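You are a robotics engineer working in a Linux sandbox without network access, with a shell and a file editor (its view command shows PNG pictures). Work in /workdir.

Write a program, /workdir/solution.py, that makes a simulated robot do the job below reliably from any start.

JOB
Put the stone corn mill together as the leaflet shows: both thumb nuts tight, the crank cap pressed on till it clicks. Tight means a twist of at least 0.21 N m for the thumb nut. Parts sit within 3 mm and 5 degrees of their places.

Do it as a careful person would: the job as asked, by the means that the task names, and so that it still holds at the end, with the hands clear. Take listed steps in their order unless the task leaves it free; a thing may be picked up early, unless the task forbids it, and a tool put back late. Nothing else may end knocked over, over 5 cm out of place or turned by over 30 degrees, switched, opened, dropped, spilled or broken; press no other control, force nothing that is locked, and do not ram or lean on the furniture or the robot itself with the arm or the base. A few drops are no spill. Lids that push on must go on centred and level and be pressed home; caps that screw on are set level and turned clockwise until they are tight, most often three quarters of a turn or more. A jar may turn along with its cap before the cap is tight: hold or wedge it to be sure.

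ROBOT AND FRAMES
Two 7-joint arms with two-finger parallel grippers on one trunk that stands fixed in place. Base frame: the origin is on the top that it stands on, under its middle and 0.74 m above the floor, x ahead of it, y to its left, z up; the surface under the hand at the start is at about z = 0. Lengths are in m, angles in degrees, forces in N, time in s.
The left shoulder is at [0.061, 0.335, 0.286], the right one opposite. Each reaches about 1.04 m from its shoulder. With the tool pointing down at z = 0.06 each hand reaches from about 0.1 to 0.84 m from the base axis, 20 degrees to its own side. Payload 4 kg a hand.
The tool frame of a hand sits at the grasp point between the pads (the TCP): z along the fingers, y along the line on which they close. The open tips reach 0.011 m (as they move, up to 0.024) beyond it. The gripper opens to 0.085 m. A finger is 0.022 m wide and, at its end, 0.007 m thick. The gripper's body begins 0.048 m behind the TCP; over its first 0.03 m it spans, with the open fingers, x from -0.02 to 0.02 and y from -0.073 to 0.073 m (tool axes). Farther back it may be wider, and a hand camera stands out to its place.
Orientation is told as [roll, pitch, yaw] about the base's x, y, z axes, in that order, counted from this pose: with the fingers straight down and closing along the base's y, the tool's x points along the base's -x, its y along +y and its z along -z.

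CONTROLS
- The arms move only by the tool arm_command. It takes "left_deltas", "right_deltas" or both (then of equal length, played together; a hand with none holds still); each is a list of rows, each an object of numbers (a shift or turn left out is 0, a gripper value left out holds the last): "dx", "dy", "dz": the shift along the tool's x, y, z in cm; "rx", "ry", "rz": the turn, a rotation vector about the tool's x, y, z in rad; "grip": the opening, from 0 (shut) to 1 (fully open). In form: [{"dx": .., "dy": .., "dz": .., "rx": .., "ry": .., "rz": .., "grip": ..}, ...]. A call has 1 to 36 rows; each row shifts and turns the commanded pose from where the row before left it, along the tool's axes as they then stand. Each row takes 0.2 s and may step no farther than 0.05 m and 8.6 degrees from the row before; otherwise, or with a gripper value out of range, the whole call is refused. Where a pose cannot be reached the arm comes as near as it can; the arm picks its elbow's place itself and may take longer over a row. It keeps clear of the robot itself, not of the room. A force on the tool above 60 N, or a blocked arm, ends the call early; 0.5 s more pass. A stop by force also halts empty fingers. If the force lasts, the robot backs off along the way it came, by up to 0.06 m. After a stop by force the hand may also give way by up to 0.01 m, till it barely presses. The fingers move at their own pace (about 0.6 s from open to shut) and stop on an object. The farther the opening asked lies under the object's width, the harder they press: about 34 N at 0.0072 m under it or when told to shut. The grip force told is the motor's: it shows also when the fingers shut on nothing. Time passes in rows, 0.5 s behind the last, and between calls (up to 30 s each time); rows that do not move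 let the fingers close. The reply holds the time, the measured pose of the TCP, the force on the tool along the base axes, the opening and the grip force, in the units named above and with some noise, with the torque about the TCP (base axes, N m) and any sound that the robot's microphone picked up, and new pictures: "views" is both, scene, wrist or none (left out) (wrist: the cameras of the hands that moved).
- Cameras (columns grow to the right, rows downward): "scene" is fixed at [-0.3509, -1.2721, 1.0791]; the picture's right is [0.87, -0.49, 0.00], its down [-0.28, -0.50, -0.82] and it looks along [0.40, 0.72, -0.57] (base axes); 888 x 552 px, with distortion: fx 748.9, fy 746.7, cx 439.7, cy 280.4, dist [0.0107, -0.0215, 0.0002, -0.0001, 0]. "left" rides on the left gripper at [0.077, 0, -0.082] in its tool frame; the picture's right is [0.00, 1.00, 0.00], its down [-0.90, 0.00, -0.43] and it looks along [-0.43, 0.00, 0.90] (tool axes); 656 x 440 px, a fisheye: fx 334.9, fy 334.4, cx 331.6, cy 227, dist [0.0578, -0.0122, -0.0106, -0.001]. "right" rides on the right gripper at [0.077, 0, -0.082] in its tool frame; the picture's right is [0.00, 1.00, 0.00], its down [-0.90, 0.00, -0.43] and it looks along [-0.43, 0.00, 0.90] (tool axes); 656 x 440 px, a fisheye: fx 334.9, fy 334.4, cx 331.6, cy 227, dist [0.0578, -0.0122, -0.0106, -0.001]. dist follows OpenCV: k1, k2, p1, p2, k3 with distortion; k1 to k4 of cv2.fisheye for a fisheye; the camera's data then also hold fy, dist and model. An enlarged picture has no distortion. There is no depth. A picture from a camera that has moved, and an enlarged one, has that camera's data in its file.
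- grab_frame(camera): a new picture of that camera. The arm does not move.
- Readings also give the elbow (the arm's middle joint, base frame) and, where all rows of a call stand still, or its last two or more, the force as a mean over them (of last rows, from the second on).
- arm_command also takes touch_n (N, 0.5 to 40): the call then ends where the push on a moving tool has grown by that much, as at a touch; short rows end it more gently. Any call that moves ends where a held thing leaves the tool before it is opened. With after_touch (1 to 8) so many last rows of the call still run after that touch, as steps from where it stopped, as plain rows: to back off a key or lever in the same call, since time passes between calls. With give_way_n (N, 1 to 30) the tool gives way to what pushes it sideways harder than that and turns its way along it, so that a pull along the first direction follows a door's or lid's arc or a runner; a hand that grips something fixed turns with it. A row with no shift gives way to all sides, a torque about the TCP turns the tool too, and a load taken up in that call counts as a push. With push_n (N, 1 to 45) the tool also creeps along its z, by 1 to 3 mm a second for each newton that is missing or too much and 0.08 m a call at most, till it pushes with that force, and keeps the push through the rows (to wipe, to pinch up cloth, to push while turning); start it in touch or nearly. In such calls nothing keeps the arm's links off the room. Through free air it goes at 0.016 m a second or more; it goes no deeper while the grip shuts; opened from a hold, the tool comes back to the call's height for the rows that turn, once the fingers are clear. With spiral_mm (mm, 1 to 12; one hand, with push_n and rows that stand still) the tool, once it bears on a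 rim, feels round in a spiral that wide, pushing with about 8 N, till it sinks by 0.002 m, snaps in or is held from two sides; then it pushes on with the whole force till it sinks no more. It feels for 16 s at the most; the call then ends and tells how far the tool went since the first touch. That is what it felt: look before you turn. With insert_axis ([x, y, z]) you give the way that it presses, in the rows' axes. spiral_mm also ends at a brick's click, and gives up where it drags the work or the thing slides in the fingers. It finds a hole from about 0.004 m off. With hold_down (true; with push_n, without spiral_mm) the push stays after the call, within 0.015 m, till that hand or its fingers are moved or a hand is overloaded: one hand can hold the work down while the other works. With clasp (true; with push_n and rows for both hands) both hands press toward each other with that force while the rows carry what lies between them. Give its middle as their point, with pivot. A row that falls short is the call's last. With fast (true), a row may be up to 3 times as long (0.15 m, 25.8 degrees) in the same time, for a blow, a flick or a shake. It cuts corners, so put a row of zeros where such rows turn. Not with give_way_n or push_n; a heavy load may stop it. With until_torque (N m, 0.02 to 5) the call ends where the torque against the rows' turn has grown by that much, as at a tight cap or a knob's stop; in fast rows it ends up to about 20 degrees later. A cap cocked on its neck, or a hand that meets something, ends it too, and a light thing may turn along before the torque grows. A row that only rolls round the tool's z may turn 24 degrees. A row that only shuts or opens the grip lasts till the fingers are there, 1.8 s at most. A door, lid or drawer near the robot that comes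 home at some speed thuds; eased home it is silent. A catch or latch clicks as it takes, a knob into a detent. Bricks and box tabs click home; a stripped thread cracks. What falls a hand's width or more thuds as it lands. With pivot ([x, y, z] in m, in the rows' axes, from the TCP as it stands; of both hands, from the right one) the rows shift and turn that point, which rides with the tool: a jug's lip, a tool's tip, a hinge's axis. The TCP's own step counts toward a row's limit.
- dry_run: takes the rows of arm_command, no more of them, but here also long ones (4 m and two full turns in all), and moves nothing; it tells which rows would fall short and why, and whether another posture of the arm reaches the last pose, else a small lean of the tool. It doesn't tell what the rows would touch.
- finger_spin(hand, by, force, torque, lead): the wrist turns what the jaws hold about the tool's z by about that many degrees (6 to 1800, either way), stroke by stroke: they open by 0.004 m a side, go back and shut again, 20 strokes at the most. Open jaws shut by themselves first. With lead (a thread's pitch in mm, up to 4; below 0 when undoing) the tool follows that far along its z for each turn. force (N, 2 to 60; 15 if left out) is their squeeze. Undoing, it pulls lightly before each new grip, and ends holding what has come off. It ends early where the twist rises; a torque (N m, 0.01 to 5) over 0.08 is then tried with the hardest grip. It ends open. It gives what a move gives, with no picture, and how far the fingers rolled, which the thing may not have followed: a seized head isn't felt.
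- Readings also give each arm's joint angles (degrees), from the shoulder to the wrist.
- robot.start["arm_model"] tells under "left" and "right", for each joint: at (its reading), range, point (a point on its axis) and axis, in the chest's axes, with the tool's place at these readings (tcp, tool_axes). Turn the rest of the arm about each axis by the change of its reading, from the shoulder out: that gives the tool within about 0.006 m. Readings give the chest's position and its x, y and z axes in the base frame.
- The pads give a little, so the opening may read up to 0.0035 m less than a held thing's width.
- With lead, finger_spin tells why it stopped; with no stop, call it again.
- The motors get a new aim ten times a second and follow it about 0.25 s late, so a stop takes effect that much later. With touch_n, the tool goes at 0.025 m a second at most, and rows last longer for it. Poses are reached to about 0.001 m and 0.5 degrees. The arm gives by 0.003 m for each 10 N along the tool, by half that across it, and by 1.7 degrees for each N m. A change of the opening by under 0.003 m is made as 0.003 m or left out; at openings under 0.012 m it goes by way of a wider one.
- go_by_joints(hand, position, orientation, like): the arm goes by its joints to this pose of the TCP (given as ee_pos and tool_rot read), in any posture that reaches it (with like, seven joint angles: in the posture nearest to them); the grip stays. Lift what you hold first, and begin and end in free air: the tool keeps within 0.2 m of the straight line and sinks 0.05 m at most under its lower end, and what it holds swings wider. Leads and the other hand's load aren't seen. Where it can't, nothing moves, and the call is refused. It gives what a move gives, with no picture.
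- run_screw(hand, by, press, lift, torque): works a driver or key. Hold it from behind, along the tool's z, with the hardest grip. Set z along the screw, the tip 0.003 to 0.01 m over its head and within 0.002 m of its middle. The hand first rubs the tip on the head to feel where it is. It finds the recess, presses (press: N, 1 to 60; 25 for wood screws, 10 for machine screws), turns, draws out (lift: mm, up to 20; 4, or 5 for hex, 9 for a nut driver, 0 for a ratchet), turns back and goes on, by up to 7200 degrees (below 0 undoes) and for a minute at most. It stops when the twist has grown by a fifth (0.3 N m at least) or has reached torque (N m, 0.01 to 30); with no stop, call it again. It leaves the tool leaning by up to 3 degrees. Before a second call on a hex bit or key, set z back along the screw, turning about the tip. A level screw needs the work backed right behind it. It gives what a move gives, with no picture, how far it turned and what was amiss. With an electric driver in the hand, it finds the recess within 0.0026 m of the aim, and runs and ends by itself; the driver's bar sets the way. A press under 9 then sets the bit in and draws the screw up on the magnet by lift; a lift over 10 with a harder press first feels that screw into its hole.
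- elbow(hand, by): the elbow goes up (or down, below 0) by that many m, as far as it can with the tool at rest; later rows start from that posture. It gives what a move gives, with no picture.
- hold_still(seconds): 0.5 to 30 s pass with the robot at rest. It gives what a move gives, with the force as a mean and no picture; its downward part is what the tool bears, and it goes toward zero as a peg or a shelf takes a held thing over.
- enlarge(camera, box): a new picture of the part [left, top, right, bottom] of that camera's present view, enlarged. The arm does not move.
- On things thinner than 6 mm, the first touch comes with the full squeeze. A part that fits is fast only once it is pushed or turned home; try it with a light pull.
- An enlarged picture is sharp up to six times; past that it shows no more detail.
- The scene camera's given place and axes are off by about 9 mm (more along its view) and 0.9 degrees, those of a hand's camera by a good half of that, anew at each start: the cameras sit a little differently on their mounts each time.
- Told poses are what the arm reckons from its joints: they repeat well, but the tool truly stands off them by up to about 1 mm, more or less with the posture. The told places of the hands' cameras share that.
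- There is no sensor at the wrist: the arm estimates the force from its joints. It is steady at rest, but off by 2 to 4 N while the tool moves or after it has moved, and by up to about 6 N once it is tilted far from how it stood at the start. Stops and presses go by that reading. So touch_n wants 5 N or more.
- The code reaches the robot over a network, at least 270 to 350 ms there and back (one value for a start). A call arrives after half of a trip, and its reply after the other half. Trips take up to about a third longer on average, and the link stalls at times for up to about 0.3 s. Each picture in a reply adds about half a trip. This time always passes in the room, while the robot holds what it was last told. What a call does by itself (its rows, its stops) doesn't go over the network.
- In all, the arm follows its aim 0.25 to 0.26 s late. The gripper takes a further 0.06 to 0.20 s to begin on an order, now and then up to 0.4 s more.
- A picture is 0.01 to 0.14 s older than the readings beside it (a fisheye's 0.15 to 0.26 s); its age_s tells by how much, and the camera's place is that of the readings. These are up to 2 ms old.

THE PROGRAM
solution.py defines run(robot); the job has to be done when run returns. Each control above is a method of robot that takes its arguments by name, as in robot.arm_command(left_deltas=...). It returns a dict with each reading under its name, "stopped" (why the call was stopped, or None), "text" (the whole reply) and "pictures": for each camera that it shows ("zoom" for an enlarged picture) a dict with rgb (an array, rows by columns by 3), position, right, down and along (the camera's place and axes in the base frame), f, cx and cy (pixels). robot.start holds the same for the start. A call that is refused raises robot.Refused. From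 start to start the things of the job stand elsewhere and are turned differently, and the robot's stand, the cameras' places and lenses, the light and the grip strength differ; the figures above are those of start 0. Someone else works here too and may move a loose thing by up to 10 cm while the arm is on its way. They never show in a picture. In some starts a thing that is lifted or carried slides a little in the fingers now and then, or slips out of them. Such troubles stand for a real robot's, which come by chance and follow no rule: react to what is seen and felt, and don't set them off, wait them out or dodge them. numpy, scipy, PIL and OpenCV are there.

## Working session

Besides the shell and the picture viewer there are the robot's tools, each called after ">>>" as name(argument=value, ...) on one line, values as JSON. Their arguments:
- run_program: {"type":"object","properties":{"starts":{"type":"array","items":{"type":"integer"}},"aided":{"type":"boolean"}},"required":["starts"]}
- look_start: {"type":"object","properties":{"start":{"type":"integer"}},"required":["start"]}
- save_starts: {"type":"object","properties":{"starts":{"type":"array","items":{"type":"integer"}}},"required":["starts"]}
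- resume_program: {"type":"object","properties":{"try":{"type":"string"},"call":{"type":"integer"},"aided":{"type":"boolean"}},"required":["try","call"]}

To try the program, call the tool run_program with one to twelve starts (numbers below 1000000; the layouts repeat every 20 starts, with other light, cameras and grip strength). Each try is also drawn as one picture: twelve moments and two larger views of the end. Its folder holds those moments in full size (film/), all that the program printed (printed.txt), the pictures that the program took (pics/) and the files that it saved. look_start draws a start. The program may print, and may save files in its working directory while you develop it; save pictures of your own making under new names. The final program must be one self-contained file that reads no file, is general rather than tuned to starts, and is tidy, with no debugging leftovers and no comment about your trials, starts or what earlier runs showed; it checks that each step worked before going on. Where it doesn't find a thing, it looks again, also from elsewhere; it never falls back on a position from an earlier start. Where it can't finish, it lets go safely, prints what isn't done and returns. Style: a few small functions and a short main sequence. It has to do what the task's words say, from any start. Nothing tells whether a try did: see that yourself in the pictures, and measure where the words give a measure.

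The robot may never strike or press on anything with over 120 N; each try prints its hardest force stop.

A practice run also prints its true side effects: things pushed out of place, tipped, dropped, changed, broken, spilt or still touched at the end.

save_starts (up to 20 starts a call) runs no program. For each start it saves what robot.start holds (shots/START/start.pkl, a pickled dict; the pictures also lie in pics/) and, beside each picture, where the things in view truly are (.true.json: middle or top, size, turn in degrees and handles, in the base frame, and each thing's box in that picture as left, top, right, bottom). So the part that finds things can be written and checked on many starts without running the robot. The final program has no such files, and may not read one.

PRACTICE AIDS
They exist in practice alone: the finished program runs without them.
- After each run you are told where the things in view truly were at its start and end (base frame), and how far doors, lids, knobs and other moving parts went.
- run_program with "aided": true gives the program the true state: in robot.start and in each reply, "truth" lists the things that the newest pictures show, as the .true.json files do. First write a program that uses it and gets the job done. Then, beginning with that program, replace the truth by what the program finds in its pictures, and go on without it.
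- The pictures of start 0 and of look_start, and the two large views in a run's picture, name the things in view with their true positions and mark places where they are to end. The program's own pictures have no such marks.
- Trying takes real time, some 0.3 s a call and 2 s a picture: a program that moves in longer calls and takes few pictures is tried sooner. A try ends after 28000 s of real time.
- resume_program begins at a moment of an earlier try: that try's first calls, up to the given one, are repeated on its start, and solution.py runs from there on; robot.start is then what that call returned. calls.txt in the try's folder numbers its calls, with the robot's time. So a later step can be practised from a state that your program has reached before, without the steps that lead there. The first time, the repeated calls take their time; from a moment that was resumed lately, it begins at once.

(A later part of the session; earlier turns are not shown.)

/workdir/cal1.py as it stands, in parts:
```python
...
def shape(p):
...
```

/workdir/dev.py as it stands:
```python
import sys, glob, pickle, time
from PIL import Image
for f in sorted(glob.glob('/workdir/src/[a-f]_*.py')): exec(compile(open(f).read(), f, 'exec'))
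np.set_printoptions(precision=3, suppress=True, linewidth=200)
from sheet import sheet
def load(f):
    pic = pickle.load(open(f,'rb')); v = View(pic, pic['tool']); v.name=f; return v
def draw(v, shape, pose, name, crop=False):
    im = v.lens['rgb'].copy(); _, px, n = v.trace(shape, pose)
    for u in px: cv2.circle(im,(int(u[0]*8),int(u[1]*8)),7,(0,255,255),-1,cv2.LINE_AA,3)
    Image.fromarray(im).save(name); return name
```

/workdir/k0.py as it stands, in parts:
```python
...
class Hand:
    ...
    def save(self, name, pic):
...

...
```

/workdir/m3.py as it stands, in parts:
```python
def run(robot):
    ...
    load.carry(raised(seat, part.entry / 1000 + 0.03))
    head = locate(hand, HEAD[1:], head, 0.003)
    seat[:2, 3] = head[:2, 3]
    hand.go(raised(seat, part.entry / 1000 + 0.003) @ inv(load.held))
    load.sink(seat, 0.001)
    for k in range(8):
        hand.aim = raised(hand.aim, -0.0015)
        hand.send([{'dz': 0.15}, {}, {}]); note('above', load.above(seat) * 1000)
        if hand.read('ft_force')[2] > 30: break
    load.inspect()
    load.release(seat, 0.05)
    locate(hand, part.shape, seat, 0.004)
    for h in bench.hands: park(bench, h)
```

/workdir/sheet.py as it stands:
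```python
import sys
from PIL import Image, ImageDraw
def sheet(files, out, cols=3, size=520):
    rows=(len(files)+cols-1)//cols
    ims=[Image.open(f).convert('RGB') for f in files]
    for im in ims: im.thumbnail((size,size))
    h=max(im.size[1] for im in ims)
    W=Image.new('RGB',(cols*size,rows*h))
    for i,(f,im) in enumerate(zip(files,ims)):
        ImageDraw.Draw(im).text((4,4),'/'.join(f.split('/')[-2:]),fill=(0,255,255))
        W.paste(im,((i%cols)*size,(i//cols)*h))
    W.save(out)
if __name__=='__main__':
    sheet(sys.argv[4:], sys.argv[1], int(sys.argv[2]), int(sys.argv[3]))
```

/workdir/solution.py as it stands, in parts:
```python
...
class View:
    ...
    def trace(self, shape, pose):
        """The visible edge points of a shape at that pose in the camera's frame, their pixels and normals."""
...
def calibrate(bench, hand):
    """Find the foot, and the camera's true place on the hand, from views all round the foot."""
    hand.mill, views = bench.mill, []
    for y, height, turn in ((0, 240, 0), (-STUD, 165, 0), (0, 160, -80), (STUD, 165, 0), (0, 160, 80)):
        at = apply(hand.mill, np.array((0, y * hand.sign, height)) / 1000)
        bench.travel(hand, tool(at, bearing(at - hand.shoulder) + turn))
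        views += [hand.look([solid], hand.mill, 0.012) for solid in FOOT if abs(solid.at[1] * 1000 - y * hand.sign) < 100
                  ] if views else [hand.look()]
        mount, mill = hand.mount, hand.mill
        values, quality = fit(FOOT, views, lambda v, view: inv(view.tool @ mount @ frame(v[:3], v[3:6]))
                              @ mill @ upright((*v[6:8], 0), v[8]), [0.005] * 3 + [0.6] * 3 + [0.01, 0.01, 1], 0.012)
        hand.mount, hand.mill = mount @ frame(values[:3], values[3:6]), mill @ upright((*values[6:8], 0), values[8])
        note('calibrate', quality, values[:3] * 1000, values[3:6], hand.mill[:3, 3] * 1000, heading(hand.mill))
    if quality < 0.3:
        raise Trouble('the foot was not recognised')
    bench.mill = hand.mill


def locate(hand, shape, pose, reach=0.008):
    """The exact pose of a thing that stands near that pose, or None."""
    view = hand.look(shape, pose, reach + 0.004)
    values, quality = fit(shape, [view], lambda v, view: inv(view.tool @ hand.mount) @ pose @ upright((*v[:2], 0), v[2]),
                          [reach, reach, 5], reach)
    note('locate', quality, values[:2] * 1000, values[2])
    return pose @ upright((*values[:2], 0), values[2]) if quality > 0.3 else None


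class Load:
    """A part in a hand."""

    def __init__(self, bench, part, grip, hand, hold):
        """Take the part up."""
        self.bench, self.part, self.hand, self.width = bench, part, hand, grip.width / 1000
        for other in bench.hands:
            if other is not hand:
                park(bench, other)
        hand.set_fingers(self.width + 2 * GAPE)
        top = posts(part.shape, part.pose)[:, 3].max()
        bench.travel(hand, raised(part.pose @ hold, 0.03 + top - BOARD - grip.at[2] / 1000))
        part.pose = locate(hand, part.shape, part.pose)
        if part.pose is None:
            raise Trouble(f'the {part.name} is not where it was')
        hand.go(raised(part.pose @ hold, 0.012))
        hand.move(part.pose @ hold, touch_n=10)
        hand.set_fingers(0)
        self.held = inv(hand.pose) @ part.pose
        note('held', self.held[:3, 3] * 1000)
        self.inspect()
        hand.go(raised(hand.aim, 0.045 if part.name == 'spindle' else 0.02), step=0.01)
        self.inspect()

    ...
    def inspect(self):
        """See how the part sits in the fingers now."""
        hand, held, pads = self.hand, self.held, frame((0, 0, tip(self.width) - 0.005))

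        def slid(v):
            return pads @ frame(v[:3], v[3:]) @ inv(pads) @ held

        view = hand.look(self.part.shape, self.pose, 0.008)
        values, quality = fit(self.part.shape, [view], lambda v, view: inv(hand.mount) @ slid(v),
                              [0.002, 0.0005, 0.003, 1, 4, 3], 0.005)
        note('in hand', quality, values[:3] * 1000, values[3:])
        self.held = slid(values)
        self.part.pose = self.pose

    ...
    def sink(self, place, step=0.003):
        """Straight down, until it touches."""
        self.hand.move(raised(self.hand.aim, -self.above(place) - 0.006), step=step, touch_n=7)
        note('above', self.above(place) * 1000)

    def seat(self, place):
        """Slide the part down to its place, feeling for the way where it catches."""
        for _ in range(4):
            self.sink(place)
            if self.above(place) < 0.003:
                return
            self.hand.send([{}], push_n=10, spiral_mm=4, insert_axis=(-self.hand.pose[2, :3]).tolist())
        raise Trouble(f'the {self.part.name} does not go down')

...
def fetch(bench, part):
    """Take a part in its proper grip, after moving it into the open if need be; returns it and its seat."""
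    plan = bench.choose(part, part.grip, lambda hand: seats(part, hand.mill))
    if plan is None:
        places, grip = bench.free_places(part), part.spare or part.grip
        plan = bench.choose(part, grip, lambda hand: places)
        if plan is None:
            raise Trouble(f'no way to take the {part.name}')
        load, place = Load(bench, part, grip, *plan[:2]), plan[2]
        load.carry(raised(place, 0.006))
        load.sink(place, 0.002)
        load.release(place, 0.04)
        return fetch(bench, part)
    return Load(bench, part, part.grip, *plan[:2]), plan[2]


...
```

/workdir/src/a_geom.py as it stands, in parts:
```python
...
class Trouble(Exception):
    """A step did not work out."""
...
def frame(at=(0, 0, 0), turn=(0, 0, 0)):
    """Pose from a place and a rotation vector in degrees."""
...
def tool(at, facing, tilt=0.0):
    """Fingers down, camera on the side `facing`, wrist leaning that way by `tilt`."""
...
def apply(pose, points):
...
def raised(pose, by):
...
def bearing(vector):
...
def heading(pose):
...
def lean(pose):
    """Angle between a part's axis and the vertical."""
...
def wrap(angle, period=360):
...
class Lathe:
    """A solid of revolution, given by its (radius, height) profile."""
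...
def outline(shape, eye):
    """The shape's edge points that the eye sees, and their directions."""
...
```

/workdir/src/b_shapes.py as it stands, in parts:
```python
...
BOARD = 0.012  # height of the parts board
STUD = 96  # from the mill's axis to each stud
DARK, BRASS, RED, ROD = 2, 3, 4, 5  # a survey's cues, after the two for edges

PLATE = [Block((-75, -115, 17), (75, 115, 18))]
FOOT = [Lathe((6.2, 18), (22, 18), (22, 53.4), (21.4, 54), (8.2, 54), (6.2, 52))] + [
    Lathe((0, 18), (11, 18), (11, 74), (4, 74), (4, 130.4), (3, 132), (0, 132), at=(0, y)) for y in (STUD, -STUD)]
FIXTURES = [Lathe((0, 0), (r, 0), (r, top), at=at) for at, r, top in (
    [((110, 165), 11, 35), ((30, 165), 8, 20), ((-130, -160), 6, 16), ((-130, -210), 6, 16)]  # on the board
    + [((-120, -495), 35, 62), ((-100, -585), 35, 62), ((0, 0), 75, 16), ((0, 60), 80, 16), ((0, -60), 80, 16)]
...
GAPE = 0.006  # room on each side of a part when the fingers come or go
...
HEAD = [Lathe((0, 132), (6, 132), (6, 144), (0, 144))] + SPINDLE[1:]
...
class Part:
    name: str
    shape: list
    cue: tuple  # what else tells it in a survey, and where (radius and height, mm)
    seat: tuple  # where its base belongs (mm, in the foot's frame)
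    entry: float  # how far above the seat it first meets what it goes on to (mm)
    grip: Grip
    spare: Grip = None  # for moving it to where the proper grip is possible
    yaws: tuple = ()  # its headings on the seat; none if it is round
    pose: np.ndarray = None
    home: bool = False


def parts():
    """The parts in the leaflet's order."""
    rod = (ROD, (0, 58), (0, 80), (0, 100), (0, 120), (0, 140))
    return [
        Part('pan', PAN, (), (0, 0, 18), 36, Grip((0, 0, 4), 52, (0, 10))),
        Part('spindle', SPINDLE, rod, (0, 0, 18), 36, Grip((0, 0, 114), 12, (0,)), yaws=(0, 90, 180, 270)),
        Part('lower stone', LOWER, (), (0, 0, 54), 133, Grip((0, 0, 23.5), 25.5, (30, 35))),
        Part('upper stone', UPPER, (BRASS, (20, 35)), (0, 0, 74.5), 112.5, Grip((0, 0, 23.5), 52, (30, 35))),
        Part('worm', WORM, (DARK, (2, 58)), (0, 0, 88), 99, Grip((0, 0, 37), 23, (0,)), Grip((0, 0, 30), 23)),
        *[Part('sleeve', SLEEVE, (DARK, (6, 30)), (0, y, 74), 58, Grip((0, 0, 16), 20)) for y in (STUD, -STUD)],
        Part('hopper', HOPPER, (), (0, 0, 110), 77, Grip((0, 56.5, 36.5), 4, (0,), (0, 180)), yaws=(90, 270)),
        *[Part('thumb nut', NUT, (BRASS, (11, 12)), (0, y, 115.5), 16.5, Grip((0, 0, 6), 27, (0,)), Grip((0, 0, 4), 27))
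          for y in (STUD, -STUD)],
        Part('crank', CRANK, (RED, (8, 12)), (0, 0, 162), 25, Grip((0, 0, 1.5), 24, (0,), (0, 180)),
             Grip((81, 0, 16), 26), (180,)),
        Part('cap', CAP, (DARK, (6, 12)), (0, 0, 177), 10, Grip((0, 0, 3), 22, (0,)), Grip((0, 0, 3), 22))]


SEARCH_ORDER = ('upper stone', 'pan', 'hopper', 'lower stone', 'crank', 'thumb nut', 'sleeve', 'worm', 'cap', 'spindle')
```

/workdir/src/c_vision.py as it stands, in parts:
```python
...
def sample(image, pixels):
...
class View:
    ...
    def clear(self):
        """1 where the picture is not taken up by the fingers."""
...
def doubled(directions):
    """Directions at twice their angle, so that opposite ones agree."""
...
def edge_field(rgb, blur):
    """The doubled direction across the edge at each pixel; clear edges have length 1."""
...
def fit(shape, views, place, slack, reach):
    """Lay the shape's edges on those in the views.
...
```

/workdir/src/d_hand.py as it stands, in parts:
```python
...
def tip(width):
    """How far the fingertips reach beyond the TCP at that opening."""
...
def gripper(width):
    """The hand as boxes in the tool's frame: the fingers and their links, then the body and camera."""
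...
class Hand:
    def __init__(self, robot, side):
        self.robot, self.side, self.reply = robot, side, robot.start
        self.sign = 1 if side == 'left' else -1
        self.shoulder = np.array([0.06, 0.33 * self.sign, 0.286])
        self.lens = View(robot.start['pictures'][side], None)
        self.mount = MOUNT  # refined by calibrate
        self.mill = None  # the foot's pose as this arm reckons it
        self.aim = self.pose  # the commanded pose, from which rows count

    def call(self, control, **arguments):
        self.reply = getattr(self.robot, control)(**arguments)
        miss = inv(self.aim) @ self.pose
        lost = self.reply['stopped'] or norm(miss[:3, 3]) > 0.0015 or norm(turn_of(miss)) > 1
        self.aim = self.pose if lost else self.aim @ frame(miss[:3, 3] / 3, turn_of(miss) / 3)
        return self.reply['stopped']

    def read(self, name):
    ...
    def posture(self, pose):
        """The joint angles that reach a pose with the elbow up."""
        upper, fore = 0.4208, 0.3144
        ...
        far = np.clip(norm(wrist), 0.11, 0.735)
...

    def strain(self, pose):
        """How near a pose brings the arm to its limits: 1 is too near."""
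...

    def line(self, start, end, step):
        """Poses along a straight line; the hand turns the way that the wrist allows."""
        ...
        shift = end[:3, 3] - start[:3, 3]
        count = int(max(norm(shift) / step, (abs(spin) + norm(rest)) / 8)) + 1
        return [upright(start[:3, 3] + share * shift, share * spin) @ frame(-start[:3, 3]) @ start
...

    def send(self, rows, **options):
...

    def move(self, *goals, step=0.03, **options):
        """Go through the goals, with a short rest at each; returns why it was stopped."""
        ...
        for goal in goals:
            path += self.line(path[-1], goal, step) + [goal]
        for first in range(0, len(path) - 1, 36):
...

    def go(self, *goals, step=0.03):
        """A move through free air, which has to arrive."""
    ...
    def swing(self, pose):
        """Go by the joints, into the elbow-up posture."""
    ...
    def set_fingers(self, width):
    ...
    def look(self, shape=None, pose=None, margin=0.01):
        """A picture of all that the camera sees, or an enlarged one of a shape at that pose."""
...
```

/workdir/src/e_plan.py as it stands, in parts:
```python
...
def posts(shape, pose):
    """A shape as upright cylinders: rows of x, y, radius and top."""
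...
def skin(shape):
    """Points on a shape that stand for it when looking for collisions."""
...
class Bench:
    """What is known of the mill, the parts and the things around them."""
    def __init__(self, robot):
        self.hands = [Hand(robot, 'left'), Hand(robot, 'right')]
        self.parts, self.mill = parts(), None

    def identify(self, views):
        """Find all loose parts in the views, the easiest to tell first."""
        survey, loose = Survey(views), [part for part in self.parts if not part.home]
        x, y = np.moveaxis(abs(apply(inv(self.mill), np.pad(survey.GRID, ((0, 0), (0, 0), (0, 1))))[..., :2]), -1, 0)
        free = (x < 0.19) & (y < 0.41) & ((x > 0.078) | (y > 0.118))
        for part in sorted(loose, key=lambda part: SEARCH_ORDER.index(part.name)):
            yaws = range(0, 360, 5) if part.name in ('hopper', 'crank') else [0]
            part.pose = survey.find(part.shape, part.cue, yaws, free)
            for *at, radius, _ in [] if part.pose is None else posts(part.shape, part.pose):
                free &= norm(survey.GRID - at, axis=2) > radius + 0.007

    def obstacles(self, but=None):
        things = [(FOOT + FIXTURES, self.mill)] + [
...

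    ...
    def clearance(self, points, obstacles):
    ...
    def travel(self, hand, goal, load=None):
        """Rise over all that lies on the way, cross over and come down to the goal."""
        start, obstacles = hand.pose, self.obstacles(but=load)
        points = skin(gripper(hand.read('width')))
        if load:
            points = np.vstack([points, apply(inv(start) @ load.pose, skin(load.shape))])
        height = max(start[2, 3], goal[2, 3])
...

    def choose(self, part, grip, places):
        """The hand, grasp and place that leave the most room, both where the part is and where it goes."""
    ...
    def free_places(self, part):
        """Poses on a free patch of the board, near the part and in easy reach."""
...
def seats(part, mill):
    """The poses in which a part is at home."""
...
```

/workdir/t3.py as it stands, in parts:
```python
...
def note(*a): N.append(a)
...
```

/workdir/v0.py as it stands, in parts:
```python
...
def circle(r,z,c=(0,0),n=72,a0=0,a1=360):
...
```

```bash
cd /workdir && cat > src/c_xsurvey.py <<'E'


def colours(rgb):
    """How dark, brassy and red each pixel is (0 to 1), given its colour relative to the board's."""
    red, green, blue = np.moveaxis(np.log(rgb + 0.03), -1, 0)
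    return np.clip(np.dstack([-1.6 * np.maximum(red, green) - 0.5,
                              3 * (green - blue) - 0.6 - 3 * np.maximum(red - green - 0.4, 0),
                              4 * (red - green) - 1]), 0, 1)


class Survey:
    """Several views, laid over each other on level planes above the board."""
    STEP = 0.002
    GRID = np.moveaxis(np.mgrid[0.05:0.68:STEP, -0.68:0.68:STEP, BOARD:BOARD:1j], 0, -1)[:, :, 0]

    def __init__(self, views):
        self.views, self.layers = views, {}

    def layer(self, height):
        """The edge directions and colours that the views agree on at that height (mm)."""
        if height not in self.layers:
            total, weight = 0, 0.1
            for view in self.views:
                seen = apply(inv(view.tool @ view.mount), self.GRID + (0, 0, height / 1000))
                pixels = view.pixels(seen)
                image = sample(view.rgb / np.median(view.rgb[100:250], (0, 1)), pixels)
                trust = (sample(view.clear(), pixels) * (seen[..., 2] / norm(seen, axis=2)).clip(0) ** 2)[..., None]
                total, weight = total + trust * np.dstack([edge_field(image * 90, 1), colours(image)]), weight + trust
            self.layers[height] = (total / weight).astype('f4')
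        return self.layers[height]

    def match(self, points, wanted):
        """For each place on the board, how well the layers show what is wanted at those points around it."""
        total, heights = 0, np.round(points[:, 2] * 500).astype(int) * 2
        cells = np.round(points[:, :2] / self.STEP).astype(int)
        reach = abs(cells).max()
        for height in set(heights):
            kernel = np.zeros((2 * reach + 1, 2 * reach + 1, 5), 'f4')
            np.add.at(kernel, tuple((cells[heights == height] + reach).T), wanted[heights == height])
            total = total + sum(cv2.filter2D(self.layer(height)[..., k], -1, kernel[..., k], borderType=0)
                                for k in range(5) if kernel[..., k].any())
        return total / len(points)

    def find(self, shape, tint, yaws, free=True):
        """The pose on the free part of the board that looks most like the shape, or None."""
        points, along = outline(shape, np.array([0, 0, 1.0]))
        level, scores = abs(along[:, 2]) < 0.5, []
        for turn in (upright((0, 0, 0), yaw) for yaw in yaws):
            across = doubled(apply(turn, along[level])[:, :2] * (1, -1))
            scores.append(self.match(apply(turn, points[level]), np.pad(across, ((0, 0), (0, 3)))) * free)
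            if tint:
                patch = apply(turn, tint[1].skin())
                scores[-1] *= 0.3 + 0.7 * self.match(patch, np.tile(np.eye(5)[tint[0]], (len(patch), 1)))
        best, *cell = np.unravel_index(np.argmax(scores), np.shape(scores))
        note('found', np.max(scores), (np.max(scores, 0) * (norm(self.GRID - self.GRID[tuple(cell)], axis=2) > 0.02)).max(), self.GRID[tuple(cell)] * 1000, yaws[best])
        return upright(self.GRID[tuple(cell)], yaws[best]) if np.max(scores) > 0.2 else None
E
python3 - <<'E'
s=open('src/b_shapes.py').read()
s=s.replace("DARK, BRASS, RED, ROD = 2, 3, 4, 5  # a survey's cues, after the two for edges\n","HOLDER = (110, 165)  # the board's socket for the spindle, from the foot\nDARK, BRASS, RED = 2, 3, 4  # a survey's channels, after the two for edges\n")
s=s.replace("((110, 165), 11, 35)","(HOLDER, 11, 35)")
s=s.replace("    cue: tuple  # what else tells it in a survey, and where (radius and height, mm)","    tint: tuple  # its colour, and where that shows")
s=s.replace("    rod = (ROD, (0, 58), (0, 80), (0, 100), (0, 120), (0, 140))\n","").replace("SPINDLE, rod,","SPINDLE, (),")
import re
s=re.sub(r"\((DARK|BRASS|RED), \((\d+), (\d+)\)\)",r"(\1, Lathe((\2, \3)))",s)
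s=s.replace(", 'cap', 'spindle')",", 'cap')")
open('src/b_shapes.py','w').write(s)

s=open('src/e_plan.py').read()
a=s.index("    def identify"); b=s.index("    def obstacles")
s=s[:a]+'''    def identify(self, views):
        """Find the loose parts in the views, the easiest to tell first."""
        survey = Survey(views)
        x, y, _ = np.moveaxis(abs(apply(inv(self.mill), survey.GRID)), -1, 0)
        free = (x < 0.19) & (y < 0.41) & ((x > 0.078) | (y > 0.118))
        for name in SEARCH_ORDER:
            for part in [part for part in self.parts if part.name == name and not part.home]:
                part.pose = survey.find(part.shape, part.tint, range(0, 360, 5) if part.yaws else [0], free)
                for *at, radius, _ in [] if part.pose is None else posts(part.shape, part.pose):
                    free &= norm(survey.GRID[..., :2] - at, axis=2) > radius + 0.007

'''+s[b:]
open('src/e_plan.py','w').write(s)
E
cat > src/f_job.py <<'E'


# ------------------------------------------------------------------ looking round

def find_foot(views):
    return Survey(views).find(PLATE, (RED, PLATE[0]), range(-20, 21, 5))


def park(bench, hand):
    """Take a hand out of the way, with the elbow up."""
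    rest = tool((0.40, hand.sign * 0.40 - 0.08 + 0.5 * bench.mill[1, 3], 0.34), 0)
    if norm((hand.pose - rest)[:3, 3]) > 0.01:
        bench.travel(hand, rest)
    if abs(hand.read('joint angles')[2]) > 25:
        hand.swing(rest)


def take_turn(bench, hand):
    """Make room for one hand to work."""
    for other in bench.hands:
        if other is not hand or abs(hand.read('joint angles')[2]) > 45:
            park(bench, other)


def calibrate(bench, hand):
    """Find the foot exactly, and the camera's true place on the hand, from views all round the foot."""
    take_turn(bench, hand)
    bench.travel(hand, tool(apply(bench.mill, (0, 0, 0.24)), 0))
    views = [hand.look()]
    hand.mill = find_foot(views)
    if hand.mill is None:
        raise Trouble('the foot is not where it seemed to be')
    for y, turn in ((None, 0), (-STUD, 0), (0, -80), (STUD, 0), (0, 80)):
        if y is not None:
            at = apply(hand.mill, (0, y * hand.sign / 1000, 0.165))
            bench.travel(hand, tool(at, bearing(at - hand.shoulder) + turn))
            views += [hand.look([solid], hand.mill, 0.012) for solid in FOOT if solid.at[1] * y * hand.sign >= 0]
        mount, mill = hand.mount, hand.mill
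        values, quality = fit(FOOT, views, lambda v, view: inv(view.tool @ mount @ frame(v[:3], v[3:6]))
                              @ mill @ upright((*v[6:8], 0), v[8]), [0.005] * 3 + [0.6] * 3 + [0.01, 0.01, 3], 0.015)
        hand.mount, hand.mill = mount @ frame(values[:3], values[3:6]), mill @ upright((*values[6:8], 0), values[8])
        note('calibrate', quality, values[:3] * 1000, values[3:6], hand.mill[:3, 3] * 1000, heading(hand.mill))
    if quality < 0.3:
        raise Trouble('the foot was not recognised')
    bench.mill = hand.mill


def set_up(bench):
    """Find the foot, from elsewhere if need be, and get to know both cameras."""
    for x in (0.36, 0.28, 0.46):
        for hand in bench.hands[::-1]:
            hand.swing(tool((x, 0.3 * hand.sign - 0.03, 0.34), 0))
        bench.mill = find_foot([hand.look() for hand in bench.hands])
        if bench.mill is not None:
            break
    else:
        raise Trouble('the mill foot was not found')
    for hand in bench.hands[::-1]:
        bench.parts[1].pose = bench.mill @ frame((*np.array(HOLDER) / 1000, 0))
        calibrate(bench, hand)


def survey(bench):
    """Look over the whole board for the loose parts, and again from elsewhere if one is missing."""
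    for x, height in ((-0.01, 0.28), (-0.07, 0.24), (0.06, 0.32)):
        views = []
        for hand in sorted(bench.hands, key=lambda hand: hand.sign * hand.pose[1, 3]):
            take_turn(bench, hand)
            hand.set_fingers(0.085)
            for y in (0.04, 0.19, 0.34):
                bench.travel(hand, tool(apply(bench.mill, (x, hand.sign * y, height)), 0))
                views.append(hand.look())
        bench.identify(views)
        if all(part.pose is not None for part in bench.parts):
            return


def locate(hand, shape, pose, reach=0.008):
    """The exact pose of a thing that stands near that pose, or None."""
    view = hand.look(shape, pose, reach + 0.004)
    values, quality = fit(shape, [view], lambda v, view: inv(view.tool @ view.mount) @ pose @ upright((*v[:2], 0), v[2]),
                          [reach, reach, 5], reach)
    note('locate', quality, values[:2] * 1000, values[2])
    return pose @ upright((*values[:2], 0), values[2]) if quality > 0.3 else None


def is_seated(hand, part, seat):
    """Whether the camera shows the part down on its seat."""
    view = hand.look(part.shape, seat, 0.008)
    values, quality = fit(part.shape, [view], lambda v, view: inv(view.tool @ view.mount) @ seat @ frame(v[:3], v[3:]),
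                          [0.0003, 0.0003, 0.004, 1, 1, 2], 0.004)
    note('seated', quality, values[:3] * 1000, values[3:])
    return quality > 0.2 and abs(values[2]) < 0.003


# ------------------------------------------------------------------ handling

class Load:
    """A part in a hand."""

    def __init__(self, bench, part, grip, hand, hold):
        """Take the part up."""
        self.bench, self.part, self.hand, self.width = bench, part, hand, grip.width / 1000
        take_turn(bench, hand)
        hand.set_fingers(self.width + 2 * GAPE)
        top = max(posts(part.shape, part.pose)[:, 3].max(), 0.05)
        bench.travel(hand, raised(part.pose @ hold, 0.03 + top - BOARD - grip.at[2] / 1000))
        pose = locate(hand, part.shape, part.pose)
        if pose is None:
            raise Trouble(f'the {part.name} is not where it was')
        part.pose = pose
        hand.go(raised(pose @ hold, hand.pose[2, 3] - (pose @ hold)[2, 3]))
        if hand.move(pose @ hold, touch_n=10):
            raise Trouble(f'something is in the way of the fingers at the {part.name}')
        hand.set_fingers(0)
        self.held = inv(hand.pose) @ pose
        self.held[1, 3] = inv(hold)[1, 3]
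        self.check()
        bench.load = self
        hand.go(raised(hand.aim, 0.045 if part.name == 'spindle' else 0.02), step=0.01)

    @property
    def pose(self):
        return self.hand.pose @ self.held

    def above(self, place):
        return self.pose[2, 3] - place[2, 3]

    def check(self):
        if abs(self.hand.read('width') - self.width + 0.0005) > min(0.004, self.width * 0.6):
            raise Trouble(f'the {self.part.name} is not in the fingers')

    def inspect(self):
        """See how the part sits in the fingers now."""
        self.check()
        hand, held, pads = self.hand, self.held, frame((0, 0, tip(self.width) - 0.005))

        def slid(v):
            return pads @ frame(v[:3], v[3:]) @ inv(pads) @ held

        view = hand.look(self.part.shape, self.pose, 0.008)
        values, quality = fit(self.part.shape, [view], lambda v, view: inv(view.mount) @ slid(v),
                              [0.002, 0.0005, 0.003, 1, 4, 3], 0.005)
        note('in hand', quality, values[:3] * 1000, values[3:])
        if quality > 0.25:
            self.held = slid(values)

    def carry(self, place):
        self.bench.travel(self.hand, place @ inv(self.held), self)
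        self.inspect()

    def bring(self, place):
        self.hand.go(place @ inv(self.held))

    def sink(self, place):
        """Straight down, until it touches."""
        self.hand.move(raised(self.hand.aim, -self.above(place) - 0.006), step=0.003, touch_n=7)
        note('above', self.above(place) * 1000)

    def slide_on(self, seat, entry, rest):
        """Slide the part down to `rest` above its seat; where it catches, look again and feel for the way."""
        for attempt in range(4):
            self.bring(raised(seat, entry + 0.004))
            self.sink(seat)
            if self.above(seat) > rest:
                self.inspect()
            if self.above(seat) > rest and attempt:
                self.hand.send([{}], push_n=10, spiral_mm=4, insert_axis=(-self.hand.pose[2, :3]).tolist())
                self.sink(seat)
            if self.above(seat) <= rest:
                return
            self.hand.move(raised(self.hand.pose, entry + 0.008 - self.above(seat)), step=0.005)
            self.inspect()
        raise Trouble(f'the {self.part.name} does not go down')

    def release(self, place, rise):
        self.hand.set_fingers(self.width + 2 * GAPE)
        self.part.pose, self.bench.load = place, None
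        self.hand.move(raised(self.hand.pose, rise))

    def put_down(self, place):
        self.carry(raised(place, 0.012))
        self.bring(raised(place, 0.006))
        self.sink(place)
        self.release(place, 0.05)


def fetch(bench, part):
    """Take a part in its proper grip, after moving it into the open if need be; returns it and its seat."""
    twins = [twin for twin in bench.parts if twin.name == part.name and not twin.home and twin.pose is not None]
    if not twins:
        raise Trouble(f'the {part.name} was not found')
    for twin in twins:
        part.pose, twin.pose = twin.pose, part.pose
        plan = bench.choose(part, part.grip, lambda hand: seats(part, hand.mill))
        if plan:
            return Load(bench, part, part.grip, *plan[:2]), plan[2]
    places, grip = bench.free_places(part), part.spare or part.grip
    plan = bench.choose(part, grip, lambda hand: places)
    if plan is None:
        raise Trouble(f'there is no way to take the {part.name}')
    Load(bench, part, grip, *plan[:2]).put_down(plan[2])
    return fetch(bench, part)


# ------------------------------------------------------------------ the job

def twist(hand, degrees):
    """Turn what the fingers hold a little further and let go; returns the twist that it took."""
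    hand.send([{'rz': float(np.radians(degrees))}, {}, {}])
    holding = hand.read('moment')[2]
    hand.set_fingers(0.036)
    note('twist', holding, hand.read('moment')[2])
    return holding - hand.read('moment')[2]


def tighten(load, seat):
    """Run a nut down its stud, stroke by stroke, until it is tight."""
    hand, height = load.hand, load.hand.pose[2, 3]
    at, middle = seat[:2, 3], bearing(seat[:3, 3] - hand.shoulder)
    for _ in range(24):
        start = heading(hand.pose)
        stopped = hand.move(tool((*at, height - PITCH * (wrap(start - middle) + 85) / 360), middle - 85),
                            turn=11, until_torque=0.35)
        height -= PITCH * (wrap(start - middle) - wrap(heading(hand.pose) - middle)) / 360
        load.check()
        note('stroke', load.above(seat) * 1000)
        if stopped and load.above(seat) < 0.002:
            for degrees in (2, 3, 4):
                if twist(hand, degrees) > 0.3:
                    return
                hand.set_fingers(0)
        hand.set_fingers(0.036)
        hand.move(tool((*at, height), middle + 75), turn=11)
        hand.set_fingers(0)
    raise Trouble('the thumb nut does not get tight')


def press_home(load):
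    """Press on the cap, harder and harder, until it clicks."""
    hand = load.hand
    for _ in range(10):
        hand.send([{'dz': 0.15}, {}, {}])
        if hand.reply.get('heard'):
            return
        if hand.read('ft_force')[2] > 35:
            break
    raise Trouble('the cap did not click')


def fit_part(bench, part):
    """One step of the leaflet."""
    load, seat = fetch(bench, part)
    hand, entry, aim = load.hand, part.entry / 1000, seat
    load.carry(raised(seat, entry + 0.03))
    if part.name in ('crank', 'cap'):
        head = locate(hand, HEAD if part.name == 'crank' else HEAD[1:], seats(bench.parts[1], hand.mill)[0], 0.004)
        if head is not None:
            aim = upright((*head[:2, 3], seat[2, 3]), heading(seat) + wrap(heading(head), 90) * bool(part.yaws))
    load.slide_on(aim, entry, 0.0105 if part.name == 'thumb nut' else 0.003)
    if part.name == 'thumb nut':
        tighten(load, seat)
    elif part.name == 'cap':
        press_home(load)
    elif part.name == 'crank':
        load.bring(seat)
    load.release(seat, entry + 0.03)
    if not is_seated(hand, part, seat):
        print(f'the {part.name} does not show on its seat')
    part.home = True


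def recover(bench):
    """Put down whatever a hand still holds, and look at everything afresh."""
    for hand in bench.hands:
        hand.move(raised(hand.pose, 0.03))
    survey(bench)


def run(robot):
    bench = Bench(robot)
    try:
        set_up(bench)
        survey(bench)
        for index, part in enumerate(bench.parts):
            note('=====', part.name, index)
            for attempt in range(2):
                try:
                    fit_part(bench, part)
                    break
                except Trouble as trouble:
                    print(trouble)
                    if attempt or bench.load:
                        raise
                    recover(bench)
        for hand in bench.hands:
            park(bench, hand)
    except Trouble as trouble:
        print('not done:', trouble)
E
python3 - <<'E'
s=open('src/e_plan.py').read()
s=s.replace("self.parts, self.mill = parts(), None","self.parts, self.mill, self.load = parts(), None, None")
s=s.replace("start, obstacles = hand.pose, self.obstacles(but=load)","start, obstacles = hand.pose, self.obstacles(but=load and load.part)")
s=s.replace("apply(inv(start) @ load.pose, skin(load.shape))","apply(load.held, skin(load.part.shape))")
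open('src/e_plan.py','w').write(s)
s=open('src/d_hand.py').read()
s=s.replace("def line(self, start, end, step):","def line(self, start, end, step, turn=8):").replace("(abs(spin) + norm(rest)) / 8)","(abs(spin) + norm(rest)) / turn)")
s=s.replace("def move(self, *goals, step=0.03, **options):","def move(self, *goals, step=0.03, turn=8, **options):").replace("self.line(path[-1], goal, step) + [goal]","self.line(path[-1], goal, step, turn) + [goal]")
open('src/d_hand.py','w').write(s)
s=open('src/b_shapes.py').read()
s=s.replace("HOLDER = (110","PITCH = 0.00125  # of the studs' thread\nHOLDER = (110")
open('src/b_shapes.py','w').write(s)
E
grep -n "only rolls" -r /dev/null; echo
```

```text
(no output)
```

```bash
cd /workdir && python3 - <<'E'
s=open('src/f_job.py').read()
a=s.index("def tighten("); b=s.index("def fit_part(")
s=s[:a]+'''def tighten(load, seat):
    """Run a nut down its stud, in strokes of half a turn, until it is tight."""
    hand, middle = load.hand, bearing(seat[:3, 3] - load.hand.shoulder)

    def holding(gap, turn):
        return seat @ upright((0, 0, gap), middle + turn - heading(seat @ inv(load.held))) @ inv(load.held)

    gap = load.above(seat)
    for _ in range(20):
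        start = wrap(heading(hand.pose) - middle)
        stopped = hand.move(holding(gap - PITCH * (start + 90) / 360, -90), until_torque=0.35)
        gap -= PITCH * (start - wrap(heading(hand.pose) - middle)) / 360
        load.check()
        note('stroke', gap * 1000, hand.read('elbow'))
        if stopped and gap < 0.002:
            for degrees in (2, 3, 4):
                if twist(hand, degrees) > 0.3:
                    return
                hand.set_fingers(0)
        hand.set_fingers(0.036)
        hand.go(holding(gap, 90))
        hand.set_fingers(0)
    raise Trouble('the thumb nut does not get tight')


def press_home(hand):
    """Press on the cap, harder and harder, until it clicks."""
    for force in (16, 24, 32):
        hand.send([{}] * 8, push_n=force)
        if hand.sounds:
            return
    raise Trouble('the cap did not click')


'''+s[b:]
s=s.replace('''    elif part.name == 'cap':
        press_home(load)
    elif part.name == 'crank':
        load.bring(seat)
''','''    if part.name == 'cap':
        press_home(hand)
    if part.name in ('crank', 'cap'):
        hand.move(raised(seat, load.above(seat)) @ inv(load.held))
''').replace("    load.slide_on(aim,","    hand.sounds.clear()\n    load.slide_on(aim,")
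open('src/f_job.py','w').write(s)
s=open('src/d_hand.py').read()
s=s.replace("def line(self, start, end, step, turn=8):","def line(self, start, end, step):").replace("(abs(spin) + norm(rest)) / turn)","(abs(spin) + norm(rest)) / 8)")
s=s.replace("def move(self, *goals, step=0.03, turn=8, **options):","def move(self, *goals, step=0.03, **options):").replace("self.line(path[-1], goal, step, turn) + [goal]","self.line(path[-1], goal, step) + [goal]")
s=s.replace("        self.aim = self.pose  # the commanded pose, from which rows count\n","        self.aim = self.pose  # the commanded pose, from which rows count\n        self.sounds = []\n")
s=s.replace("        miss = inv(self.aim) @ self.pose\n        lost","        self.sounds += filter(None, [self.reply.get('heard')])\n        miss = inv(self.aim) @ self.pose\n        lost")
open('src/d_hand.py','w').write(s)
E
cat > src/y_debug.py <<'E'


# ================================================================== development only
import pickle, os, time, json, builtins, traceback
from PIL import Image
np.set_printoptions(precision=2, suppress=True, linewidth=220)
CALLS, TRUTH = [0], {}
def log(*a, end='\n'):
    with open('log.txt', 'a') as f: builtins.print(*a, file=f, end=end)
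def print(*a):
    log('PRINT', *a); builtins.print(*a)
def note(*a):
    log('   ', *[np.round(np.array(x, float), 2).tolist() if not isinstance(x, str) and x is not None else x for x in a])
_call = Hand.call
def call(self, control, **k):
    aim = self.aim; s = _call(self, control, **k); CALLS[0] += 1
    d = ((self.pose[:3, 3] - aim[:3, 3]) * 1000).round(1).tolist()
    r = self.reply
    rows = k.get(self.side + '_deltas', [])
    opts = {a: b for a, b in k.items() if not a.endswith('deltas') and a not in ('like', 'position', 'orientation', 'hand', 'insert_axis')}
    if rows and 'grip' in rows[0]: opts['grip'] = round(rows[0]['grip'] * 85, 1)
    extra = {a: b for a, b in r.items() if not a.startswith(('left', 'right', 'chest', 'stopped')) and a not in ('text', 'clock', 'pictures', 'truth', 'stopped', 'arm_model')}
    log(f"#{CALLS[0]} t{r['clock']:.0f} {self.side[0]} {'' if control == 'arm_command' else control}{opts or ''} p{(self.read('ee_pos') * 1000).round(1).tolist()} d{d} F{self.read('ft_force').round().astype(int).tolist()} w{self.read('width') * 1000:.1f} q{self.read('joint angles').round().astype(int).tolist()} {(s or '')[:150].replace('the force on the tool changed by as much as was asked; the commanded pose now lies on the row', 'TOUCH')} {extra or ''}")
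    if 'push_n' in k: log('    TEXT', [l for l in r['text'].split('\n') if not l.startswith(('left', 'right', 'chest', 'clock'))])
    return s
Hand.call = call
class Spy:
    def __init__(self, robot): self.robot = robot
    def __getattr__(self, name):
        f = getattr(self.robot, name)
        if not callable(f) or isinstance(f, type): return f
        def g(**k):
            r = f(**k); Spy.last = r; return r
        return g
_look = Hand.look
def look(self, *a, **k):
    n = CALLS[0]; v = _look(self, *a, **k)
    if CALLS[0] == n: CALLS[0] += 1
    v.n, v.side, v.width, v.truth = CALLS[0], self.side, float(self.read('width')), Spy.last.get('truth', [])
    pickle.dump(dict(v.lens, tool=v.tool, side=self.side, mount=self.mount, width=v.width, n=v.n, truth=v.truth), open(f'v{v.n:03d}.pkl', 'wb'))
    return v
Hand.look = look
NAMES = {'PAN': 'masa pan', 'SPINDLE': 'mill spindle', 'HEAD': 'mill spindle', 'LOWER': 'lower millstone', 'UPPER': 'upper millstone', 'WORM': 'feed worm', 'SLEEVE': 'spacer sleeve', 'HOPPER': 'mill hopper', 'NUT': 'thumb nut', 'CRANK': 'mill crank', 'CAP': 'crank cap'}
MID = {'PAN': 15, 'SPINDLE': 84.5, 'HEAD': 84.5, 'LOWER': 17, 'UPPER': 17.5, 'WORM': 29, 'SLEEVE': 18, 'HOPPER': 23, 'NUT': 8.5, 'CRANK': 22, 'CAP': 8}
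_fit = fit
def fit(shape, views, place, slack, reach):
    values, q = _fit(shape, views, place, slack, reach)
    v = views[-1]; im = v.lens['rgb'].copy(); pose = place(values, v)
    for u in v.trace(shape, pose)[1]: cv2.circle(im, (int(u[0] * 8), int(u[1] * 8)), 7, (0, 255, 255), -1, cv2.LINE_AA, 3)
    Image.fromarray(im).save(f'o{v.n:03d}.jpg', quality=88)
    name = [k for k, s in globals().items() if s is shape and k.isupper()]
    pickle.dump(dict(shape=name, pose=pose, start=place(0 * values, v), q=q, slack=slack), open(f'f{v.n:03d}.pkl', 'wb'))
    log(f'    (o{v.n:03d})', end='')
    if name and name[0] in NAMES:
        mid = apply(v.tool @ v.mount @ pose, (0.041 * (name[0] == 'CRANK'), 0, MID[name[0]] / 1000))
        ts = [t for t in v.truth if t['name'] == NAMES[name[0]]]
        if ts:
            t = min(ts, key=lambda t: norm(t['centre'] - mid)); log(f" [true-seen {((t['centre'] - mid) * 1000).round(1).tolist()} tilt {t['tilt']} yaw {t['yaw']:.0f}]", end='')
    return values, q
def save_state(bench, name):
    pickle.dump(dict(calls=CALLS[0], mill=bench.mill, poses=[(p.pose, p.home) for p in bench.parts], hands=[(h.mount, h.mill) for h in bench.hands], lens=[h.lens.lens for h in bench.hands]), open(f'state_{name}.pkl', 'wb'))
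    log(f'== state {name} after call {CALLS[0]}')
def load_state(robot, path):
    s = pickle.load(open(path, 'rb'))
    robot.start['pictures'] = dict(zip(('left', 'right'), s['lens']))
    bench = Bench(Spy(robot)); bench.mill = s['mill']; CALLS[0] = s['calls']
    for p, x in zip(bench.parts, s['poses']): p.pose, p.home = x
    for h, x in zip(bench.hands, s['hands']): h.mount, h.mill = x
    return bench
_fit_part = fit_part
def fit_part(bench, part):
    save_state(bench, CALLS[0]); _fit_part(bench, part)
_run = run
def run(robot):
    try:
        _run(Spy(robot))
        if 'truth' in robot.start:
            for t in robot.grab_frame(camera='scene')['truth']: log('END', t['name'], t['centre'], 'yaw', t['yaw'], 'tilt', t['tilt'])
    except Exception:
        log(traceback.format_exc()); raise
E
cat > build.sh <<'E'
#!/bin/bash
# build.sh [main.py] : development build
cat src/[a-h]_*.py src/y_debug.py $1 > solution.py
python3 -m py_compile solution.py
E
cat > lg.sh <<'E'
#!/bin/bash
# lg.sh rundir-prefix [from-pattern] : compact log
sed -e 's/stopped in row \([0-9]*\) ([a-z]* hand): the force on the tool changed.*/TOUCH/' -e 's/stopped in row \([0-9]*\) ([a-z]* hand): the torque grew.*/TORQUE/' -e 's/stopped in row \([0-9]*\) ([a-z]* hand): TOUCH.*/TOUCH/' -e 's/ q\[[^]]*\]//' -e 's/, /,/g' runs/$1/log.txt | awk -v p="${2:-.}" '$0~p{f=1} f' | cut -c1-${W:-170}
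E
./build.sh; python3 -m pyflakes solution.py 2>/dev/null | head; cat t2.py
```

```text
exec(open('/workdir/dev.py').read())
import json
NAMES={'pan':'masa pan','spindle':'mill spindle','lower stone':'lower millstone','upper stone':'upper millstone','worm':'feed worm','sleeve':'spacer sleeve','hopper':'mill hopper','nut':'thumb nut','crank':'mill crank','cap':'crank cap'}
class R: pass
for n in range(20):
    r=R(); r.start=pickle.load(open(f'shots/{n}/start.pkl','rb'))
    things={}
    for f in glob.glob(f'shots/{n}/pics/*.true.json'):
        for t in json.load(open(f))['things']: things[(t['name'],*t['centre'])]=t
    things=list(things.values())
    b=Bench(r); foot=[t for t in things if t['name']=='mill foot'][0]; b.mill=upright((*foot['centre'][:2],BOARD))
    for p in b.parts:
        key=NAMES[p.name.replace('left ','').replace('right ','')]
        c=[t for t in things if t['name']==key]
        if not c: print('missing',key); continue
        t=c[0]; things.remove(t)
        p.pose=upright((*t['centre'][:2],BOARD),t['yaw'])
        if p.name=='crank': p.pose=p.pose@frame((-0.041,0,0))
    out=[]; t0=time.time()
    for p in b.parts:
        if p.pose is None: continue
        c=b.choose(p,lambda h:seats(p,b.mill))
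        if c is None: out.append(f'{p.name[:7]}:NONE{p.pose[:2,3]}'); p.pose=seats(p,b.mill)[0]; continue
        h,hold,seat=c; A=p.pose@hold; B=seat@hold
        out.append(f'{p.name[-4:]}:{h.side[0]}{180-lean(hold):.0f}/{h.posture(A)[6]:.0f}/{h.posture(B)[6]:.0f}')
        p.pose=seat
    print(n,' '.join(out),f'{time.time()-t0:.1f}s')
```

```bash
cd /workdir && cat > t2.py <<'E'
exec(open('/workdir/dev.py').read())
import json
NAMES={'pan':'masa pan','spindle':'mill spindle','lower stone':'lower millstone','upper stone':'upper millstone','worm':'feed worm','sleeve':'spacer sleeve','hopper':'mill hopper','thumb nut':'thumb nut','crank':'mill crank','cap':'crank cap'}
class R: pass
out=[]
class Load:
    def __init__(s,b,p,grip,h,hold):
        s.b,s.p,s.hand,s.hold=b,p,h,hold; A=p.pose@hold
        s.room=lambda A: b.clearance(apply(A,skin(gripper(grip.width/1000+2*GAPE))),b.obstacles(but=p))*1000
        out.append(f' {p.name[-3:]}:{h.side[0]}{180-lean(hold):.0f}'+(f'[room{s.room(A):.0f}]' if s.room(A)<4 else '')+(f'[str{h.strain(A):.2f}]' if h.strain(A)>0.85 else ''))
    def put_down(s,place): out.append(f'>STAGE{((place-s.p.pose)[:2,3]*1000).round()}'); s.p.pose=place
for n in map(int,sys.argv[1:]):
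    r=R(); r.start=pickle.load(open(f'shots/{n}/start.pkl','rb'))
    things={}
    for f in glob.glob(f'shots/{n}/pics/*.true.json'):
        for t in json.load(open(f))['things']: things[(t['name'],*t['centre'])]=t
    things=list(things.values())
    b=Bench(r); foot=[t for t in things if t['name']=='mill foot'][0]; b.mill=upright((*foot['centre'][:2],BOARD))
    for h in b.hands: h.mill=b.mill
    out.clear(); t0=time.time()
    for p in b.parts:
        c=[t for t in things if t['name']==NAMES[p.name]]
        if not c: out.append(' missing '+p.name); continue
        t=c[0]; things.remove(t)
        p.pose=upright((*t['centre'][:2],BOARD),t['yaw'])
        if p.name=='crank': p.pose=p.pose@frame((-0.041,0,0))
    for p in b.parts:
        try:
            l,seat=fetch(b,p); B=seat@l.hold
            if l.room(B)<3 or l.hand.strain(B)>0.85: out.append(f'(seat {l.room(B):.0f} {l.hand.strain(B):.2f})')
        except (Trouble,RecursionError) as e: out.append(f' !!{e}'); seat=seats(p,b.mill)[0]
        p.pose,p.home=seat,True
    print(n,''.join(out),f'{time.time()-t0:.0f}s')
E
(python3 t2.py $(seq 0 9) > v/o1.txt & python3 t2.py $(seq 10 19) > v/o2.txt; wait; cat v/o1.txt v/o2.txt)
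```

```text
0  pan:l0 dle:l0 one:l35 one:l35 orm:r0 eve:r0 eve:r30 per:r0 nut:r0[str0.99] nut:r20>STAGE[111. -62.] nut:r0 ank:r0[str0.92] cap:l0 10s
1  pan:l0 dle:r0 one:l35 one:r35 orm:r0 eve:r10 eve:l0 per:r0 nut:l0 nut:r0[str0.94] ank:l0 cap:r0 7s
2  pan:l0 dle:l0 one:l35 one:l35 orm:r0 eve:r10[str0.89] eve:r0 per:r0 nut:l0 nut:l0 ank:r30>STAGE[75.  1.] ank:r0 cap:l0 12s
3  pan:l0 dle:l0 one:l35 one:l35 orm:l0 eve:r0 eve:l0 per:r0 nut:r30>STAGE[147.  67.] nut:r0 nut:r20>STAGE[70.  5.] nut:r0[str0.85] ank:l0 cap:l30>STAGE[-25. -28.] cap:l0 12s
4  pan:l0 dle:l0 one:l35 one:l35 orm:r0 eve:l0 eve:l0 per:r0 nut:l0 nut:r0 ank:r20>STAGE[60. 25.] ank:r0 cap:l0 13s
5  pan:l0 dle:l0 one:l35 one:l35 orm:r0 eve:r30 eve:l0 per:r0 nut:l0[str0.88] nut:r0[str1.00] ank:r0[str0.92] cap:r0 7s
6  pan:l0 dle:l0 one:l35 one:l35 orm:r0 eve:r30 eve:r10 per:r0 nut:r0[str0.91] nut:r20>STAGE[ 85. -22.] nut:r0[str0.86] ank:r0[str0.88] cap:l0 9s
7  pan:l0 dle:l0 one:l35 one:l35 orm:r0 eve:r0 eve:r0 per:r0 nut:l0 nut:r30>STAGE[129. -44.] nut:r0[str0.86] ank:l0 cap:r20>STAGE[ 82. -40.] cap:r0[str0.86] 11s
8  pan:l0 dle:r0 one:l35 one:l35 orm:r0 eve:l0 eve:r20 per:r0 nut:r0[str0.99] nut:r30[str0.88]>STAGE[184.  64.] nut:r0[str0.85] ank:r0[str0.92] cap:l0 9s
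9  pan:l0 dle:l0 one:l35 one:l35 orm:r0 eve:l0 eve:r20 per:r0 nut:l0 nut:r20>STAGE[ 50. -25.] nut:r0[str0.86] ank:l0 cap:r0 9s
10  pan:l0 dle:l0 one:l35 one:l35 orm:l0 eve:l0 eve:r30 per:r0 nut:l0 nut:l0 ank:l0 cap:r0 10s
11  pan:l0 dle:l0 one:l35 one:l35 orm:l0 eve:l0 eve:l0 per:r0 nut:l0 nut:r20>STAGE[62.  2.] nut:r0 ank:l0 cap:l0 9s
12  pan:l0 dle:l0 one:l35 one:l35 orm:l0 eve:r30 eve:r10 per:r0 nut:l0 nut:l0 ank:r0[str0.98] cap:r0 8s
13  pan:l0 dle:l0 one:l35 one:l35 orm:l0 eve:r0[str0.92] eve:l0 per:r0 nut:l0 nut:l0 ank:r30>STAGE[213.  10.] ank:r0[str0.85] cap:l0 13s
14  pan:l0 dle:l0 one:l35 one:l35 orm:l0 eve:r10[str0.89] eve:r0 per:r0 nut:r0[str0.86] nut:r10[str0.97]>STAGE[ 78. -50.] nut:r0 ank:r0[str0.92] cap:l0 10s
15  pan:l0 dle:l0 one:l35 one:l35 orm:r0 eve:l0 eve:l0 per:r0 nut:l0 nut:l0 ank:l0 cap:l0 8s
16  pan:l0 dle:l0 one:l35 one:l35 orm:l0 eve:r40 eve:r20 per:r0 nut:l0[room4] nut:l0 ank:l0 cap:l0 7s
17  pan:l0 dle:r0 one:l35 one:r35 orm:r0 eve:r0[str0.87] eve:r20 per:r0 nut:l0 nut:r20>STAGE[ 81. -12.] nut:r0 ank:r0[str0.95] cap:r20>STAGE[ 78. -20.] cap:r0[str0.86] 9s
18  pan:l0 dle:l0 one:l35 one:l35 orm:l0 eve:l0 eve:l0 per:r0 nut:l0 nut:l0 ank:l0 cap:l0[room3] 9s
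19  pan:l0 dle:l0 one:l35 one:l35 orm:l0 eve:l0 eve:l0 per:r0 nut:l0 nut:l0 ank:r0 cap:r0 8s
```

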